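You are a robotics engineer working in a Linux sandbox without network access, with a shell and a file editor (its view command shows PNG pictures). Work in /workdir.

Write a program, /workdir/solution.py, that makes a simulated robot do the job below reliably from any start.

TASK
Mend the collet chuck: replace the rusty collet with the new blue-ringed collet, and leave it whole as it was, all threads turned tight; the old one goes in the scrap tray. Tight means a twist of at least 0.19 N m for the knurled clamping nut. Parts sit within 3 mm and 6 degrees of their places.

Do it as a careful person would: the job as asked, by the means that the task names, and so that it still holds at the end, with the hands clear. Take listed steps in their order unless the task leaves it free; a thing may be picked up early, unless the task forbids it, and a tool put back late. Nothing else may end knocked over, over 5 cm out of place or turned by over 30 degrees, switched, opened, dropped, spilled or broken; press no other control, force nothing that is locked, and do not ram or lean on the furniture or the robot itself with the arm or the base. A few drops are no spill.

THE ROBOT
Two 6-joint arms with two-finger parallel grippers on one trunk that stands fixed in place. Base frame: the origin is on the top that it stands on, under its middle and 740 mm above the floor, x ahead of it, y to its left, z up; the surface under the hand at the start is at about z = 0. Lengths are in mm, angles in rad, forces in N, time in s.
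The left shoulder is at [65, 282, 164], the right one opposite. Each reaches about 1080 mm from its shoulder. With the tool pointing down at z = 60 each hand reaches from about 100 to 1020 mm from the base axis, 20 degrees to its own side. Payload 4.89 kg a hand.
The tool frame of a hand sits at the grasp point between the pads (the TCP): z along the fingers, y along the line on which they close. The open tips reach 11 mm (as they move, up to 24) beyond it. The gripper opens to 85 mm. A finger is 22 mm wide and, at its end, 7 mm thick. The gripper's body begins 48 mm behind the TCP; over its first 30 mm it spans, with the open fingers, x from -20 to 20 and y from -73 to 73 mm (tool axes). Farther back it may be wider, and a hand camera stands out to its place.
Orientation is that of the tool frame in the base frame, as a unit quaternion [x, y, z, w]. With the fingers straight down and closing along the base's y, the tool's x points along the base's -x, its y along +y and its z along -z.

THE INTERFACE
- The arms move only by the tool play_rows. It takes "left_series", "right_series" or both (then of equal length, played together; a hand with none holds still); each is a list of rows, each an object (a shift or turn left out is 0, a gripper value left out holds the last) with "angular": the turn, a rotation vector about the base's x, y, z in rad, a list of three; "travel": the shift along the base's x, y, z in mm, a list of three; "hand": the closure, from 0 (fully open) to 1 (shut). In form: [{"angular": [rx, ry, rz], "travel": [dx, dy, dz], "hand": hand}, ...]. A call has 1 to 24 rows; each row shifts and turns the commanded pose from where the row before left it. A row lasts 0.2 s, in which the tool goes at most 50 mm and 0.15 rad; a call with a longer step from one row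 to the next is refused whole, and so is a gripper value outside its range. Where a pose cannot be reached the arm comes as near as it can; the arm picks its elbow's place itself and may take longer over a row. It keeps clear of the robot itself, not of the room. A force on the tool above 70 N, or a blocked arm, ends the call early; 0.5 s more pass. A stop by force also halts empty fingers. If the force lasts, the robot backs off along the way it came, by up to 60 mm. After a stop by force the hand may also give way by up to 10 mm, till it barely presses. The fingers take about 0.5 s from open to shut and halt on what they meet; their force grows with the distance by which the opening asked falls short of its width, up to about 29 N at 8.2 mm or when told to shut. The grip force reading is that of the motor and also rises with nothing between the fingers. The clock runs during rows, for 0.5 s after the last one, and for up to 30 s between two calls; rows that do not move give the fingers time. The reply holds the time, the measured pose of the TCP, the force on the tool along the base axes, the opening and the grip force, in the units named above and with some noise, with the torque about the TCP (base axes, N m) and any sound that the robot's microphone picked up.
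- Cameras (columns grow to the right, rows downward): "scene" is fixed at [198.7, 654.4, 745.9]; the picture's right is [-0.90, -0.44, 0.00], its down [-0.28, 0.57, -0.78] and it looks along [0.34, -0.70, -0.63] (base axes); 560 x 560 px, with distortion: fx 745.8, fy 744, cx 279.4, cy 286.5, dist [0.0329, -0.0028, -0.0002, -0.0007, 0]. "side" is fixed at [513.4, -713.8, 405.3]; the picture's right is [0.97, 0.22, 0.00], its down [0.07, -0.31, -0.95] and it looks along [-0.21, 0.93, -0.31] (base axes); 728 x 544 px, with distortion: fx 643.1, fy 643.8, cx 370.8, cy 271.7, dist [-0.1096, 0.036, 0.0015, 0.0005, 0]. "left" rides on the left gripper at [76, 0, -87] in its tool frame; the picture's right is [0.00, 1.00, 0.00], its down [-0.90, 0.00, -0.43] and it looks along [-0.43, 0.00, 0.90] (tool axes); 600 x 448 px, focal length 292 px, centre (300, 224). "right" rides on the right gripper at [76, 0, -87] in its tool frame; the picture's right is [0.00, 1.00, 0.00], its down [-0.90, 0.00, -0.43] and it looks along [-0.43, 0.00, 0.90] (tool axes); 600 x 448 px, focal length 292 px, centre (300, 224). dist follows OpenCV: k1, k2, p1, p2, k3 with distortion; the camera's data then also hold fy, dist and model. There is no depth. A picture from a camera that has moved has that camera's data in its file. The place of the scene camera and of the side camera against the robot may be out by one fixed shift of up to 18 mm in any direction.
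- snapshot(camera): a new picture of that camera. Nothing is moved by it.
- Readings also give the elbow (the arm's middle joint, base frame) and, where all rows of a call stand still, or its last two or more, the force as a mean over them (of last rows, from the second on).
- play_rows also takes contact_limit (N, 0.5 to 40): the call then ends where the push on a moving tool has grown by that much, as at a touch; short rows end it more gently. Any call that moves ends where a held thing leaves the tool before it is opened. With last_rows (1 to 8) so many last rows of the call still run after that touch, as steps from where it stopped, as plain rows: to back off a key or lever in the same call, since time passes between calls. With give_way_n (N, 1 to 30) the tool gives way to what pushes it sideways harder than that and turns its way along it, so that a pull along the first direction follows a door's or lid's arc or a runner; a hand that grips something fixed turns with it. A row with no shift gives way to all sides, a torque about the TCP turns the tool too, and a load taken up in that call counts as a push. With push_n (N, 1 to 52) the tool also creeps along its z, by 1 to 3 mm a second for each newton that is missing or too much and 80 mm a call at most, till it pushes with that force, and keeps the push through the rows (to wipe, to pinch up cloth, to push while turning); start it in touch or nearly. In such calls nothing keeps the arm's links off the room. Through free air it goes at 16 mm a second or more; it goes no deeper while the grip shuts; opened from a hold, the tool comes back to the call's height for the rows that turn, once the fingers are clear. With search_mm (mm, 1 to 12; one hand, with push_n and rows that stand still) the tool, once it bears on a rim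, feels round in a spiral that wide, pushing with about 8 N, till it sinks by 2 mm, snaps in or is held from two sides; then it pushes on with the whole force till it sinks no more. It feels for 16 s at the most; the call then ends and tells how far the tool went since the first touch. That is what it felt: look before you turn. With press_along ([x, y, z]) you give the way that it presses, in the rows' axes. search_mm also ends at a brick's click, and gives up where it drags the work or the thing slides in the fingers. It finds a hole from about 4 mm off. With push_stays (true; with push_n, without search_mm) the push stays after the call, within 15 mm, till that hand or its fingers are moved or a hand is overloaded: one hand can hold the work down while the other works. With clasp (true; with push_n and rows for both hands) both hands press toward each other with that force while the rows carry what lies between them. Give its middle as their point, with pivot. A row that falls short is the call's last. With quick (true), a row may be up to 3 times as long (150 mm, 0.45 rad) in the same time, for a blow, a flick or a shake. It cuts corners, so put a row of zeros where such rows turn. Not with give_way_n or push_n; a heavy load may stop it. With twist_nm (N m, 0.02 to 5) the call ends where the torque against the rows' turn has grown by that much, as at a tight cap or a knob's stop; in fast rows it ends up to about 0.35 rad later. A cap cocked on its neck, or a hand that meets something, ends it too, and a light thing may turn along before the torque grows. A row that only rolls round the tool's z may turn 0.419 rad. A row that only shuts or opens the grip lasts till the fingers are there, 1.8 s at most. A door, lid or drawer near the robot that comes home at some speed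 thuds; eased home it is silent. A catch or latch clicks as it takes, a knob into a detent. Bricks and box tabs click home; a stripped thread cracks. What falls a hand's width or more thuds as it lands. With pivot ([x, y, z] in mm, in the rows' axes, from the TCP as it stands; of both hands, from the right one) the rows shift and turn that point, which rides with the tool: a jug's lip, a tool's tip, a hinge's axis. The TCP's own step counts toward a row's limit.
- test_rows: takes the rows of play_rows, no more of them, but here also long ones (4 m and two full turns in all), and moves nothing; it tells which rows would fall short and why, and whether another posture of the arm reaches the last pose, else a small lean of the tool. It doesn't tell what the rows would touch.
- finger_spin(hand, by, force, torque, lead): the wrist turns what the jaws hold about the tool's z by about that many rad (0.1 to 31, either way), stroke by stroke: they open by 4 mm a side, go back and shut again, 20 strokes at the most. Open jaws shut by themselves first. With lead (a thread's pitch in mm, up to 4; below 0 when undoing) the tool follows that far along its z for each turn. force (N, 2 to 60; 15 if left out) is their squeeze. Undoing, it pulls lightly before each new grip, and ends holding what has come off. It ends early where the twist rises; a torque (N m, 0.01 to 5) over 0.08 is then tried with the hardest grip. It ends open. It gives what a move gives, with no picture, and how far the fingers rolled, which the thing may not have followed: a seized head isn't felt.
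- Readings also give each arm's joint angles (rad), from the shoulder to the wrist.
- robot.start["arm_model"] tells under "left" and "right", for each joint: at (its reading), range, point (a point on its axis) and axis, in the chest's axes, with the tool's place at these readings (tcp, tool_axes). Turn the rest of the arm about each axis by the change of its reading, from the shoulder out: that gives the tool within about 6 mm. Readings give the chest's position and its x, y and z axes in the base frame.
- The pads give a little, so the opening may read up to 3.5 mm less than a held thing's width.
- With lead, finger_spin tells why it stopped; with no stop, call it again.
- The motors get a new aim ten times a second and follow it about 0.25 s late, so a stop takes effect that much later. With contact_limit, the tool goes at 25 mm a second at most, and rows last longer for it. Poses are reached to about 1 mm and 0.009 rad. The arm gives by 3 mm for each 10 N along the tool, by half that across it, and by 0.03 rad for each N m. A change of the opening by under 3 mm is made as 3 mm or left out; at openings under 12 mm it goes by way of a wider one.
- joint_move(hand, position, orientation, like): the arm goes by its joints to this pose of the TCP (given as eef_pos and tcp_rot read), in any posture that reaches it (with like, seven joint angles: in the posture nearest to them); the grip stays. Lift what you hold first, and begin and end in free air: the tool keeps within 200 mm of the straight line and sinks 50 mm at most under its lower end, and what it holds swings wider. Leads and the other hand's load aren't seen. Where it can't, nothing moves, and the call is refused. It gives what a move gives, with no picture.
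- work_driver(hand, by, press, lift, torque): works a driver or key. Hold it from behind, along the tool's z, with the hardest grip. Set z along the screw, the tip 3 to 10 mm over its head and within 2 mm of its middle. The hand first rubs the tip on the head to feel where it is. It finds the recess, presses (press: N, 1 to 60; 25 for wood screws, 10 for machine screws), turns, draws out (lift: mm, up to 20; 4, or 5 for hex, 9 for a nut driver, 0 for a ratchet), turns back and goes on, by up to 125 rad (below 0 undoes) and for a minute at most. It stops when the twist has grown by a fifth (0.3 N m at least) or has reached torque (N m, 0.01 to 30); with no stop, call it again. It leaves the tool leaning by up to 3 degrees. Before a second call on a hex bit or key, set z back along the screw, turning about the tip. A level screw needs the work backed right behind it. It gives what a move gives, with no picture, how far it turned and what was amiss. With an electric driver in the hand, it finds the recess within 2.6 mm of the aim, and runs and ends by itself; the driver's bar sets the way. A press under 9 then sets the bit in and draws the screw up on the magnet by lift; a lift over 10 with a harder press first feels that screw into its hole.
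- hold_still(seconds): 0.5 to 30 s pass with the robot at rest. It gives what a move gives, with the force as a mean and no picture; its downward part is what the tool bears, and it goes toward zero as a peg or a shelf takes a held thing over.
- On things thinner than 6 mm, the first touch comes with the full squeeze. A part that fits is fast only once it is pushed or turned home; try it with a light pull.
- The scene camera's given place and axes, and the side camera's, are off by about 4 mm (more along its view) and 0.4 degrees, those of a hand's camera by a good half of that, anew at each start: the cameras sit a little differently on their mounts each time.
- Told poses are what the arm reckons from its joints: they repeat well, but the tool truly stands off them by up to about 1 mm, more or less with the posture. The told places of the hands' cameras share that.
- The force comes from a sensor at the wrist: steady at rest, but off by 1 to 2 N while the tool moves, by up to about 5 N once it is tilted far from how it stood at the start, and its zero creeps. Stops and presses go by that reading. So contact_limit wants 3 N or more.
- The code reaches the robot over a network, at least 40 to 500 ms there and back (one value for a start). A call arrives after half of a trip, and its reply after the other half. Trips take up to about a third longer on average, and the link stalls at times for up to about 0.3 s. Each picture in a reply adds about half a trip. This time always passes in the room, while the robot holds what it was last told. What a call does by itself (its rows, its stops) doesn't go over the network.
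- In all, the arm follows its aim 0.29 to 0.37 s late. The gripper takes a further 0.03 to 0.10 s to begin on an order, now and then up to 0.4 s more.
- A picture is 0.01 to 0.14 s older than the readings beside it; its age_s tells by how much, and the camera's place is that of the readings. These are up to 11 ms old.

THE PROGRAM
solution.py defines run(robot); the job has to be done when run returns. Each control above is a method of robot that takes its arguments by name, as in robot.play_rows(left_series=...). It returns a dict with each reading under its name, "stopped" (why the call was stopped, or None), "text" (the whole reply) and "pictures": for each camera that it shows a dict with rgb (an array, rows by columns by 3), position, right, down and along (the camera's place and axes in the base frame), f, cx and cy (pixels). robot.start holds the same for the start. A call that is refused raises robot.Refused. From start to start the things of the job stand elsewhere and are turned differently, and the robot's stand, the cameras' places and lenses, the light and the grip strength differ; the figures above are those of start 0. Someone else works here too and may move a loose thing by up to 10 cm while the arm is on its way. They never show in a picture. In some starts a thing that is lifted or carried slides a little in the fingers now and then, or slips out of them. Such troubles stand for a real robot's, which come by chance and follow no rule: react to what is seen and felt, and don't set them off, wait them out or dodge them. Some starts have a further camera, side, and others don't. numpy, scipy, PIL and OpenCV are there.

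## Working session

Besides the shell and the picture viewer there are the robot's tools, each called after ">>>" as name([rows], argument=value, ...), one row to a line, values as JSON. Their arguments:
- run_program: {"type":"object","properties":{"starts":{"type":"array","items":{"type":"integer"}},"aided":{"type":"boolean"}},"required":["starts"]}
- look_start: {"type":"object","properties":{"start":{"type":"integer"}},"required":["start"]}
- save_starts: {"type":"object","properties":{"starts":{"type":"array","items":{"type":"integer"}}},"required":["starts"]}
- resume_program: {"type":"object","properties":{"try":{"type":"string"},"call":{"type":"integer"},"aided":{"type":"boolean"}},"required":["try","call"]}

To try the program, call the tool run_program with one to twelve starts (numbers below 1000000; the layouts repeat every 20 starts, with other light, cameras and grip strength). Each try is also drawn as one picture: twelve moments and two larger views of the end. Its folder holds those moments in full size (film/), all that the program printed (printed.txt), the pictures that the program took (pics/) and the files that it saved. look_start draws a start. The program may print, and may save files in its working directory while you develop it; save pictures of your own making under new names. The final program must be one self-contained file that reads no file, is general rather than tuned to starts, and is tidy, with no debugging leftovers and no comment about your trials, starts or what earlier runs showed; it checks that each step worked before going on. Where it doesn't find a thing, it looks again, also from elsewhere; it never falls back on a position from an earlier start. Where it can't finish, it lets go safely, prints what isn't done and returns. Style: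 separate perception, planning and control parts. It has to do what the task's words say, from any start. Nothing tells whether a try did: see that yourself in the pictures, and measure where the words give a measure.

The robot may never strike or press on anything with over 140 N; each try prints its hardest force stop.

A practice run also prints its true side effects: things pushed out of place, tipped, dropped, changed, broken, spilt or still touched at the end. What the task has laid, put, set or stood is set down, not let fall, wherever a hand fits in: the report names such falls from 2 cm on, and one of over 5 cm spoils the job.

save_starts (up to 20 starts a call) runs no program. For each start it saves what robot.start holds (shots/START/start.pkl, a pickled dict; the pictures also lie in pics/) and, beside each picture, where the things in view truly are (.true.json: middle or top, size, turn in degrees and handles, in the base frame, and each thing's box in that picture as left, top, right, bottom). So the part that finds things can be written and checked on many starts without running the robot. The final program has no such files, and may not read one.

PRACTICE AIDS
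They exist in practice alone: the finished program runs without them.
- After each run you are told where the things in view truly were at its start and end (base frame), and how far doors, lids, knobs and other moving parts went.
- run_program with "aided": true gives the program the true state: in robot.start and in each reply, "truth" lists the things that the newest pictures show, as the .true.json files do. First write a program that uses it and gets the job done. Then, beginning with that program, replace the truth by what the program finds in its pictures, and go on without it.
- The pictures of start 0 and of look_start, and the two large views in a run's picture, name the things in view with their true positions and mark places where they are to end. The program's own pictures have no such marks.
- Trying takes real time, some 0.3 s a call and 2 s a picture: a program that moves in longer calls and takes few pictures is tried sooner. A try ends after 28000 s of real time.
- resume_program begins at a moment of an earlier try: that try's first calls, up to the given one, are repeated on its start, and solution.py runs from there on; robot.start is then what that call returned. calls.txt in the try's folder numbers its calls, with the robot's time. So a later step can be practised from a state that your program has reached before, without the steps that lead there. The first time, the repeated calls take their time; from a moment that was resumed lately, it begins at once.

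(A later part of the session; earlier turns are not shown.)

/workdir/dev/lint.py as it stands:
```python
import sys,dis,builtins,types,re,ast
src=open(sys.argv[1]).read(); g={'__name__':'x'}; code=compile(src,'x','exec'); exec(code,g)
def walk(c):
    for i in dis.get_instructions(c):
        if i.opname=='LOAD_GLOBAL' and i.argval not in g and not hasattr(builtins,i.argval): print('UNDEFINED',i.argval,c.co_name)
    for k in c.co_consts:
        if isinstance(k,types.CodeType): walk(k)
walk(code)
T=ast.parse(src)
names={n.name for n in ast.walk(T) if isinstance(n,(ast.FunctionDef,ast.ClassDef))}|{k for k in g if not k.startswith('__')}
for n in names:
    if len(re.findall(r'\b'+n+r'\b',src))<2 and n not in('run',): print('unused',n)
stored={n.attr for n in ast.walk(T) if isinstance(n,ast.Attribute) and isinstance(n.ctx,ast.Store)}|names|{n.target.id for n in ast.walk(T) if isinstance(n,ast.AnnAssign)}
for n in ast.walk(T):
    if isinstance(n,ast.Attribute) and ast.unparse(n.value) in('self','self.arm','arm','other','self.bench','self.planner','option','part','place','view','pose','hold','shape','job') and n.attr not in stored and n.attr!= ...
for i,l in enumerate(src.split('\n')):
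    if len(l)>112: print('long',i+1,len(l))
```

```bash
cd /workdir; ls; ls dev; wc -l src/*; cat dev/build.sh
```

```text
dev
pics
runs
shots
solution.py
src
start0
L.sh
S.sh
a.jpg
aided.py
build.sh
camgap.py
common.py
debug.py
drops.py
ed.py
ev.py
final_031.py
final_033.py
final_035.py
k.py
lib0.py
lint.py
m.py
m_scene0.jpg
m_scene1.jpg
m_side0.jpg
m_side1.jpg
mkresume.py
mont.py
probe.py
prof.py
resume.py
rings.pkl
shape.py
shape2.py
sheet.py
src_016
src_020
src_023
src_026
src_028
src_032
src_034
st128.py
t.py
t113.py
t128.py
t2.py
t3.py
t30.py
t31.py
t32.py
t33.py
t34.py
t35.py
t4.py
t40.py
t41.py
t42.py
tfall.py
tnudge.py
  628 src/ctl.py
  244 src/find.py
   43 src/head.py
  191 src/kin.py
   75 src/parts.py
  347 src/plan.py
  184 src/see.py
 1712 total
#!/bin/bash
cd /workdir
cat src/{head,parts,see,find,kin,plan,ctl}.py > dev/k.py
cat dev/k.py "$@" > solution.py
python3 dev/lint.py dev/k.py; wc -l dev/k.py
```

```bash
cd /workdir; cat src/ctl.py
```

```text
# ======================================================================
# Control: one arm
# ======================================================================

ROW_MM = 30.0
GENTLE_MM = 18.0
ROW_RAD = 0.135
ROWS_PER_CALL = 24


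class Trouble(Exception):
    """Something has not worked, and may be tried again."""


class Slip(Trouble):
    """The held part has left the fingers."""


class Unfinished(Exception):
    """The job can't go on."""


class Arm:
    """One arm with its gripper and its hand camera."""

    def __init__(self, robot, side):
        self.robot, self.side, self.reply = robot, side, robot.start
        self.shape = ArmShape(robot.start['arm_model'][side], np.array(robot.start['chest position']))
        self.mount = np.zeros(6)
        self.chuck = None                           # the chuck's axis as this arm reckons it
        self.hold = None
        self.trail = collections.deque(maxlen=16)   # its last stops in free air

    def read(self, name):
        return np.array(self.reply[f'{self.side}_{name}'], float)

    @property
    def at(self):
        return self.read('eef_pos')

    @property
    def rotation(self):
        return Rotation.from_quat(self.read('tcp_rot'))

    @property
    def pose(self):
        yaw, pitch, _ = (self.rotation * TOOL_DOWN.inv()).as_euler('ZYX')
        return Pose(self.at, yaw, pitch)

    @property
    def width(self):
        return float(self.read('gripper_width'))

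    @property
    def held_place(self):
        return self.hold.place(self.at, self.rotation)

    def call(self, control, **arguments):
        """Runs one of the robot's controls; gives the reason for which it stopped, if it did."""
        try:
            self.reply = getattr(self.robot, control)(**arguments)
        except self.robot.Refused as refusal:
            raise Trouble(f'{control} was refused: {refusal}') from refusal
        stopped = self.reply['stopped'] or ''
        if self.hold and ('left the tool' in stopped or self.width < self.hold.part.radius):
            self.hold = None
            raise Slip('it slipped out of the fingers')
        return stopped

    def play(self, rows, **limits):
        for first in range(0, len(rows), ROWS_PER_CALL):
            series = {f'{self.side}_series': rows[first:first + ROWS_PER_CALL]}
            stopped = self.call('play_rows', **series, **limits)
            if stopped:
                return stopped
        return ''

    def rows_through(self, poses):
        frames = [(self.at, self.rotation)] + [(pose.at, pose.rotation) for pose in poses]
        return [{'travel': (at1 - at0).tolist(), 'angular': (turn1 * turn0.inv()).as_rotvec().tolist()}
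                for (at0, turn0), (at1, turn1) in zip(frames, frames[1:])]

    def eased_rows(self, goal, width, step):
        start = self.pose
        count = math.ceil(1.5 * max(np.linalg.norm(goal.at - start.at) / step,
                                    self.shape.sweep(start, goal) / ROW_RAD, 1))
        rows = self.rows_through([self.shape.between(start, goal, share * share * (3 - 2 * share))
                                  for share in np.arange(1, count + 1) / count])
        if width is not None and not self.hold:
            rows[0]['hand'] = 1 - width / OPEN
        return rows + [{}]

    def can_follow(self, way):
        """Whether the robot finds a whole way in reach and clear of itself."""
        poses = way[::-math.ceil(len(way) / ROWS_PER_CALL)][::-1]
        try:
            reply = self.robot.test_rows(**{f'{self.side}_series': self.rows_through(poses)})
        except self.robot.Refused:
            return False
        return 'fall short' not in reply['text']

    def move(self, goal, width=None, step=ROW_MM):
        """Eases the tool through free air to a pose; where it falls short, it goes back."""
        start = self.pose
        for _ in range(2):
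            if self.play(self.eased_rows(goal, width, step)):
                raise Trouble(f'the {self.side} hand was stopped on its way')
            if self.pose.is_near(goal, 4, 0.06):
                return
            if not self.pose.is_near(goal, 10, 0.1):
                break
        self.play(self.eased_rows(start, None, step))
        raise Trouble(f'the {self.side} hand fell short of its pose')

    def feel_to(self, goal, limit, beyond=0.0):
        """Goes straight to a point, and slowly on downward, until a touch; tells if there was one."""
        early = 6.0 if beyond else 0.0
        rows = []
        for travel, step in ((goal + early * UP - self.at, 5.0), (-(early + beyond) * UP, 1.5)):
            count = math.ceil(np.linalg.norm(travel) / step)
            rows += [{'travel': (travel / count).tolist()} for _ in range(count)]
        return bool(self.play(rows, contact_limit=limit))

    def close_in(self, pose):
        """Takes the open fingers from where they wait to a grip."""
        if self.feel_to(pose.at, 6) or not self.pose.is_near(pose, 3, 0.06):
            raise Trouble('the fingers did not get round it')

    def grip(self, width):
        self.play([{'hand': 1 - width / OPEN}])

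    def back_off(self):
        """Draws empty fingers back along their length, and lifts a held part straight up."""
        goal = self.pose.at_height(self.at[2] + STANDOFF) if self.hold else self.pose.backed(STANDOFF)
        self.move(goal, step=GENTLE_MM)

    def let_go(self):
        width, self.hold = self.hold.width, None
        self.grip(width + PLAY)
        self.back_off()

    def spin(self, by, **limits):
        """Turns the nut along its thread; gives the angle that was turned and the reason to stop."""
        stopped = self.call('finger_spin', hand=self.side, by=by, force=30,
                            lead=math.copysign(PITCH, by), **limits)
        return float(self.reply.get('fingers rolled', 0)), stopped

    def twist(self, limit):
        """Grips, twists clockwise up to a limit, and lets go; gives the torque that was borne."""
        unloaded = self.read('torque')[2]
        self.grip(0)
        borne = 0.0
        for _ in range(8):
            self.play([{'angular': [0, 0, -0.012]}, {}, {}])
            borne = max(borne, self.read('torque')[2] - unloaded)
            if borne > limit:
                break
        self.grip(OPEN)
        return borne

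    def look(self):
        in_the_way = [self.at + self.rotation.apply(corners) for corners in hand_solids(self.width)]
        if self.hold:
            in_the_way.append(solid(self.hold.part, self.held_place))
        return View(self.robot.snapshot(camera=self.side)['pictures'][self.side], self.mount, in_the_way)

    def look_with_part(self):
        """Takes a picture, and notes from it how the part sits in the fingers."""
        view, part = self.look(), self.hold.part
        place = find_held(view, part, self.held_place, self.rotation.apply([0, 1, 0]))
        if place:
            self.hold = Hold.of(part, place, self.at, self.rotation)
        return view


# ======================================================================
# Control: the job
# ======================================================================

TRIES = 10
LOOKS = 6
WHOLE_THREAD = 2 * math.pi * THREAD_TURNS
PROOF = 1.3 * TIGHT     # the twist that the nut has to be felt to bear


class Job:
    """The steps of the repair; each one looks whether it has worked."""

    def __init__(self, robot):
        self.arms = {side: Arm(robot, side) for side in OTHER}
        self.arm = self.arms['left']        # the one at work
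        self.option = None                  # what it last set out for
        self.bench = BenchMap()
        cameras = [picture['position'] for name, picture in robot.start['pictures'].items()
                   if name not in self.arms]
        self.planner = Planner({side: arm.shape for side, arm in self.arms.items()}, self.bench, cameras)
        self.fallen = set()                 # the parts that have slipped and not been set down since
        self.screwed_on = WHOLE_THREAD      # how far the nut is on its thread, in rad
        self.borne = 0.0                    # the twist that it was last tried with

    def steps(self):
        return [
            ('find the chuck, the scrap tray and the new collet', self.survey),
            ('take off the nut', lambda: self.bring(NUT, self.set_aside, self.is_aside)),
            ('take off the thrust ring', lambda: self.bring(RING, self.set_aside, self.is_aside)),
            ('put the rusty collet in the tray', lambda: self.bring(OLD, self.scrap, self.is_scrapped)),
            ('put in the new collet', lambda: self.bring(NEW, self.fit, self.is_seated)),
            ('put on the thrust ring', lambda: self.bring(RING, self.fit, self.is_seated)),
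            ('put on the nut and tighten it', lambda: self.bring(NUT, self.screw_on, self.is_tight, RING)),
        ]

    # Going about

    def travel(self, option, make_room=True):
        """Takes a hand to an option's stop, the other arm out of its way; tells if there was a way."""
        arm, other = self.arms[option.side], self.arms[OTHER[option.side]]
        for stops in self.planner.routes(arm.side, arm.pose, option.stop, arm.hold):
            way = arm.shape.along([arm.pose, *stops, option.pose])
            for park in self.planner.parks_clear_of(arm.side, way, other.pose) if make_room else ():
                if self.travel(Option(park, side=other.side), make_room=False):
                    break
            if self.planner.room_beside(arm.side, way, other.pose) > -AMPLE and arm.can_follow(way):
                for stop in stops:
                    arm.move(stop, option.width, GENTLE_MM if arm.hold else ROW_MM)
                    arm.trail.append(stop)
                return True
        return False

    def rate(self, options, part=None, side=None):
        """The best option with its hand; the hand at work, little turned, is favoured."""
        handed = []
        for option in options:
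            for hand in [side or option.side] if side or option.side else self.arms:
                arm = self.arms[hand]
                roll = arm.shape.roll(option.pose)
                cost = 0.7 * (abs(roll) + abs(roll - arm.shape.roll(arm.pose))) + 2 * (arm is not self.arm)
                handed.append(option._replace(side=hand, cost=option.cost + cost))
        return self.planner.best(handed, part)

    def come_out(self):
        """Takes the lower hand up over the chuck; if it is hemmed in, back the way it came first."""
        arm = min(self.arms.values(), key=lambda arm: arm.at[2])
        hub = Option(Pose(point(self.bench.chuck, OVER), arm.shape.heading(self.bench.chuck)), side=arm.side)
        while not self.travel(hub) and arm.trail:
            stop = arm.trail.pop()
            if arm.can_follow(arm.shape.along([arm.pose, stop])):
                arm.move(stop, step=GENTLE_MM)
            else:
                arm.trail.clear()

    def go(self, options, part=None, side=None):
        """Goes to the best option that a hand can get to, and gives it."""
        for failed in range(min(2 * len(options), TRIES)):
            if failed == 3:
                self.come_out()
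            option = self.rate(options, part, side)
            if option is None:
                break
            self.arm, self.option = self.arms[option.side], option
            if self.travel(option):
                return option
            self.planner.failures.append(option)
        raise Trouble('no hand can get there')

    def carry_over(self, spots, height):
        """Brings the held part to a height over one of some (spot, cost), and looks."""
        hold = self.arm.hold
        self.go([setting_down(hold, spot, yaw, height)._replace(cost=cost)
                 for spot, cost in spots for yaw in (self.arm.pose.yaw, *YAWS)], hold.part, self.arm.side)
        return self.arm.look_with_part()

    # Finding things

    def survey(self):
        for arm in self.arms.values():
            arm.move(arm.pose.at_height(max(HIGH, arm.at[2])), OPEN)
        views, nuts, trays = [], [], []
        for view in self.views_from([lookout] for lookout in self.planner.lookouts()):
            views.append(view)
            nuts += filter(None, [find_chuck(view)])
            trays += filter(None, [find_tray(view)])
            if len(views) >= 4 and nuts and any(tray.fit > 0.6 for tray in trays):
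                break
        if not nuts or not trays:
            raise Unfinished(f'the {"scrap tray" if nuts else "chuck"} is not to be seen')
        self.bench.chuck = max(nuts, key=lambda nut: nut.fit).at[:2]
        self.bench.tray = max(trays, key=lambda tray: tray.fit)
        spinner = self.planner.spinner()
        for side in (OTHER[spinner], spinner):
            self.measure_chuck(self.arms[side])
        for part in (OLD, RING, NUT):
            self.bench.parts[part] = Place(point(self.bench.chuck, SEAT[part]))
        self.search(NEW, views)

    def views_from(self, choices, side=None):
        """A picture for each choice of poses that a hand can get to; the bench is mapped from them."""
        for options in choices:
            try:
                self.go(options, side=side)
            except Trouble:
                continue
            view = self.arm.look()
            self.bench.add(view)
            yield view

    def measure_chuck(self, arm):
        """Finds the chuck's axis, and with it how this arm's camera sits on its mount."""
        chuck = self.bench.chuck
        for turn in (2.0, 1.5, 2.4):
            choices = [[Option(Pose(point(chuck, z), arm.shape.heading(chuck) + roll + more), 20 * abs(more))
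                        for more in (0, -0.3, 0.3, -0.6, 0.6)]
                       for roll, z in ((0, 190), (turn, 135), (0, 122), (-turn, 135))]
            found = calibrate(list(self.views_from(choices, arm.side)), chuck)
            if found:
                arm.mount, arm.chuck = found
                self.bench.chuck = arm.chuck
                return
        raise Unfinished(f'the {arm.side} camera does not make out the chuck')

    def sight(self, part, view):
        """Where a picture shows a part, or None."""
        last, place = self.bench.parts[part], None
        if level_gap(last.at, self.bench.chuck) < 45:
            place = find_on_chuck(view, part, self.arm.chuck)
        elif level_gap(last.at, self.bench.tray.at) < 90:
            tray = find_tray(view)
            if tray and tray.fit > 0.5:
                self.bench.tray = tray
                place = find_in_tray(view, part, tray)
        place = place or find_loose(view, part)
        again = find_again(view, part, last) if last.fit else None
        if again and again.fit > (place.fit + 0.07 if place else 0):
            place = again
        return self.note(part, place, [view])

    def note(self, part, place, views):
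        """Puts a place that was found on the map, with the ring the right way round, and gives it."""
        if place and part is RING:
            top = self.bench.parts[RING].axis
            for view in views:
                top = ring_top(view, place, top)
            place = place._replace(axis=top)
        if place:
            self.bench.parts[part] = place
        return place

    def inspect(self, part, spot):
        """Looks at a spot from one side after another, until it is plain how a part rests there."""
        views, found = [], []
        for view in self.views_from(all_round(spot)):
            views.append(view)
            found.append(self.sight(part, view))
            if is_plain(part, found[-1]):
                return found[-1]
        if len(views) > 1:
            found.append(find_leaning(views, part, spot))
        return self.note(part, max(filter(None, found), key=lambda p: p.fit, default=None), views)

    def search(self, part, views=()):
        """Looks for a part all over the bench, and from close by at whatever might be it."""
        fallen, tried = part in self.bench.parts, []
        lookouts = self.views_from([lookout] for lookout in self.planner.lookouts())
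        for view in itertools.chain(views, lookouts):
            for spot in [spot for spot in likely_spots(view, part, fallen)
                         if all(level_gap(spot, other) > 25 for other in tried)][:2]:
                tried.append(spot)
                if fallen:
                    place = self.inspect(part, spot)
                else:
                    close = list(self.views_from([viewpoints(spot, 130)]))
                    place = close and self.note(part, find_loose(close[0], part), close)
                if place:
                    return place
        raise Unfinished(f'the {part.name} is not to be seen')

    def locate(self, part):
        """Finds a part: from where the hand is, else from all round its last place, else anywhere."""
        return (self.sight(part, self.arm.look()) or self.inspect(part, self.bench.parts[part].at)
                or self.search(part))

    # Moving a part

    def bring(self, part, put, is_there, beneath=None):
        """Fetches a part and puts it somewhere, until it is seen to be there.

        Should it knock off the part that belongs beneath it, that one is put back first.
        """
        self.planner.failures.clear()
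        for _ in range(TRIES):
            try:
                if not self.arm.hold:
                    self.fetch(part)
                put()
            except Trouble as trouble:
                print(f'The {part.name}: {trouble}.')
                self.recover(part, trouble)
            if self.arm.hold:
                continue
            place = self.locate(part)
            if is_there(part, place):
                if part in self.fallen:
                    print(f'The {part.name} is left where it fell.')
                return
            if beneath and self.is_aside(part, place) and not self.is_seated(beneath, self.locate(beneath)):
                self.bring(beneath, self.fit, self.is_seated)
        raise Unfinished(f'the {part.name} is not in its place after {TRIES} tries')

    def recover(self, part, trouble):
        """Gets the hand free and empty again."""
        if isinstance(trouble, Slip):
            self.fallen.add(part)
            self.bench.parts[part] = Place(point(self.arm.at, part.half))
        else:
            self.planner.failures.append(self.option)
        try:
            if not self.arm.hold:
                self.arm.grip(self.option.width)
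            if self.arm.at[2] < OVER - 20:
                self.arm.back_off()
            if self.arm.hold:
                self.set_aside()
        except Slip as slip:
            self.recover(part, slip)
        except Trouble as further:
            print(f'The {part.name}: {further}.')

    def grips_for(self, part, place):
        """The grips from which the part can go on to where it is wanted."""
        options = grips(part, place)
        if part is NUT and self.screwed_on:
            spinner = self.planner.spinner()
            return [option._replace(side=spinner) for option in options if not option.pose.pitch]
        if part is OLD:
            goal = self.rate([option._replace(cost=option.cost + cost)
                              for spot, cost in tray_spots(self.bench.tray)
                              for option in grips(part, Place(spot + part.half * UP))], part)
            if goal is None:
                raise Unfinished('no hand reaches the scrap tray')
            if not self.is_aside(part, place):
                return [option._replace(side=goal.side, cost=200 * abs(option.pose.pitch - goal.pose.pitch))
                        for option in options]
            return [option._replace(side=side, cost=15 * abs(option.pose.pitch) + 20 * (side != goal.side))
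                    for option in options for side in self.arms]
        return options

    def make_way_to(self, part):
        """For a part that no grip fits: maps its surroundings anew, and if need be pushes it clear."""
        place = self.bench.parts[part]
        views = self.views_from(all_round(place.at))
        trays = [tray for tray in map(find_tray, views) if tray and tray.fit > 0.5]
        self.bench.tray = max(trays, key=lambda tray: tray.fit, default=self.bench.tray)
        if self.rate(self.grips_for(part, place), part) is None:
            option = self.go(self.planner.nudges(part), part)
            self.arm.close_in(option.pose)
            self.arm.feel_to(option.then[-1].pose.at, 6)
            self.arm.back_off()
            self.arm.grip(OPEN)
        return self.locate(part)

    def reach_for(self, part):
        """Brings open fingers round a part, following it if it is moved meanwhile; gives its place."""
        place = self.bench.parts[part]
        for _ in range(LOOKS):
            options = self.grips_for(part, place)
            if self.is_aside(part, place) and self.rate(options, part) is None:
                place = self.make_way_to(part)
                continue
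            option = self.go(options, part)
            before, place = place, self.sight(part, self.arm.look())
            if before.agrees_with(place):
                self.arm.close_in(gripping(part, place, option.pose.yaw, option.pose.pitch).pose)
                before, place = place, self.sight(part, self.arm.look()) or place
                if before.agrees_with(place):
                    return place
                self.arm.back_off()
            if not is_plain(part, place):
                self.planner.failures.append(option)
                place = self.inspect(part, (place or before).at) or self.search(part)
        raise Trouble('it does not stay in its place')

    def fetch(self, part):
        """Ends with the part loose in the hand at work."""
        place = self.reach_for(part)
        arm = self.arm
        hold = Hold.of(part, place, arm.at, arm.rotation).centred()
        if part is NUT and not self.is_aside(part, place):
            self.unscrew()
        else:
            arm.grip(0)
        if not -6 < arm.width - hold.width < 2.5:
            raise Trouble(f'the fingers closed to {arm.width:.0f} mm, which is not its width')
        arm.hold = hold

    def unscrew(self):
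        """Turns the nut back until a light pull lifts it off."""
        left = self.screwed_on and self.screwed_on + 2.0
        for _ in range(2 * TRIES):
            if left > 0.5:
                turned, stopped = self.arm.spin(-float(np.clip(left, 2.5, 31)))
                left = 0.0 if 'come off' in stopped else left + turned
                self.screwed_on = max(left, 0.0)
                continue
            start = self.arm.pose
            self.arm.grip(0)
            if not self.arm.play([{'travel': [0, 0, 1.5]}] * 5, contact_limit=10):
                self.screwed_on = 0.0
                return
            self.arm.grip(self.option.width)
            self.arm.move(start)
            left = 2.5
        raise Trouble('it does not come off its thread')

    def stand_on(self, foot, leeway):
        """Lowers the held part until it rests on a point, and lets go of it there.

        Finger tips that would meet the ground first are stopped just short of it.
        """
        arm = self.arm
        pose = arm.hold.standing_on(foot, arm.pose.yaw)
        under_tips = pose.at[2] - lowest_grip(arm.hold.width, pose.pitch) - min(foot[2], TRAY_FLOOR)
        arm.move(pose.at_height(arm.at[2]))
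        for push in (4, 8):     # the firmer push takes it past a rub on the way in
            touched = arm.feel_to(pose.at, push, beyond=min(leeway + 3, under_tips - 1))
            if not touched and under_tips > leeway + 4:
                raise Trouble('it found nothing to rest on')
            if arm.at[2] - pose.at[2] < leeway:
                break
        else:
            raise Trouble('it met something above its place')
        self.bench.parts[arm.hold.part] = arm.held_place
        self.fallen.discard(arm.hold.part)
        arm.let_go()

    def set_aside(self):
        part = self.arm.hold.part
        spots = self.planner.free_spots(self.arm.side, part)
        while spots:
            view = self.carry_over(spots, SMALL + HEADROOM)
            spot = point(self.arm.held_place.at, 0)
            if is_bare(view, spot, part.radius + 20):
                return self.stand_on(spot, 10)
            spots = [(other, cost) for other, cost in spots if level_gap(other, spot) > 30]
        raise Trouble('there is no bare spot for it')

    def scrap(self):
        """Stands the held part in the tray, following the tray if it is moved meanwhile."""
        height = 60
        for _ in range(LOOKS):
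            before = self.bench.tray
            tray = find_tray(self.carry_over(tray_spots(before), height))
            self.bench.tray = tray or before
            if tray and tray.fit > 0.35 and level_gap(before.at, tray.at) < 8 and height == 60:
                return self.stand_on(point(self.arm.held_place.at, TRAY_FLOOR), 10)
            height = 60 if tray and tray.fit > 0.35 else 200
        raise Trouble('the scrap tray is not to be seen')

    def fit(self):
        """Puts the held part on the chuck; one that is held askew is stood up for a new grip."""
        arm, part = self.arm, self.arm.hold.part
        foot = point(arm.chuck, REST[part] - part.half)
        if abs(arm.hold.swing) < 0.2:
            self.carry_over([(foot, 0.0)], ENTRY[part] + 12 - foot[2])
        if abs(arm.hold.swing) > 0.12:
            self.set_aside()
        else:
            self.stand_on(foot, 4.5)

    def screw_on(self):
        """Puts the nut on its thread and turns it until it bears well over the twist asked for."""
        self.borne = 0.0
        self.fit()
        if self.is_aside(NUT, self.locate(NUT)):
            return
        arm = self.arms[self.planner.spinner()]
        loose, home = (Place(point(arm.chuck, z)) for z in (REST[NUT], SEAT[NUT]))
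        option = self.go([gripping(NUT, loose, yaw)._replace(width=OPEN) for yaw in YAWS], NUT, arm.side)
        arm.close_in(option.pose)
        while self.screwed_on < 2 * WHOLE_THREAD and self.borne < PROOF:
            turned, stopped = arm.spin(31, torque=2.4 * TIGHT)
            self.screwed_on += max(turned, 2.0)
            if stopped:
                arm.move(gripping(NUT, home, option.pose.yaw).pose, OPEN)
                self.borne = arm.twist(1.2 * PROOF)
        arm.back_off()

    # Checks

    def is_aside(self, part, place):
        return level_gap(place.at, self.bench.chuck) > part.radius

    def is_scrapped(self, part, place):
        """In the tray, and set down there unless the fingers can't get at it again."""
        return (depth_in_tray(self.bench.tray, place.at) > 5
                and (part not in self.fallen or len(self.planner.failures) > 3))

    def is_seated(self, part, place):
        return (level_gap(place.at, self.arm.chuck) < 2.5 and abs(place.at[2] - SEAT[part]) < 2.5
                and place.tilt < 0.1)

    def is_tight(self, part, place):
        return self.is_seated(part, place) and self.screwed_on > 0.8 * WHOLE_THREAD and self.borne >= PROOF

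    def stand_clear(self):
        """Sets down what is still held, and raises both hands."""
        with contextlib.suppress(Trouble):
            if self.arm.hold:
                self.set_aside()
        for arm in self.arms.values():
            with contextlib.suppress(Trouble):
                if arm.hold:
                    arm.feel_to(point(arm.at, 10), 4)
                    arm.let_go()
                arm.move(arm.pose.at_height(max(HIGH, arm.at[2])), OPEN)


def run(robot):
    job = Job(robot)
    steps = job.steps()
    try:
        while steps:
            name, step = steps[0]
            step()
            print(f'Done: {name}.')
            del steps[0]
        print(f'The nut bore a twist of {job.borne:.2f} N m.')
    except (Trouble, Unfinished) as trouble:
        print(f'Stopped: {trouble}. Not done: {"; ".join(name for name, _ in steps)}.')
    job.stand_clear()
```

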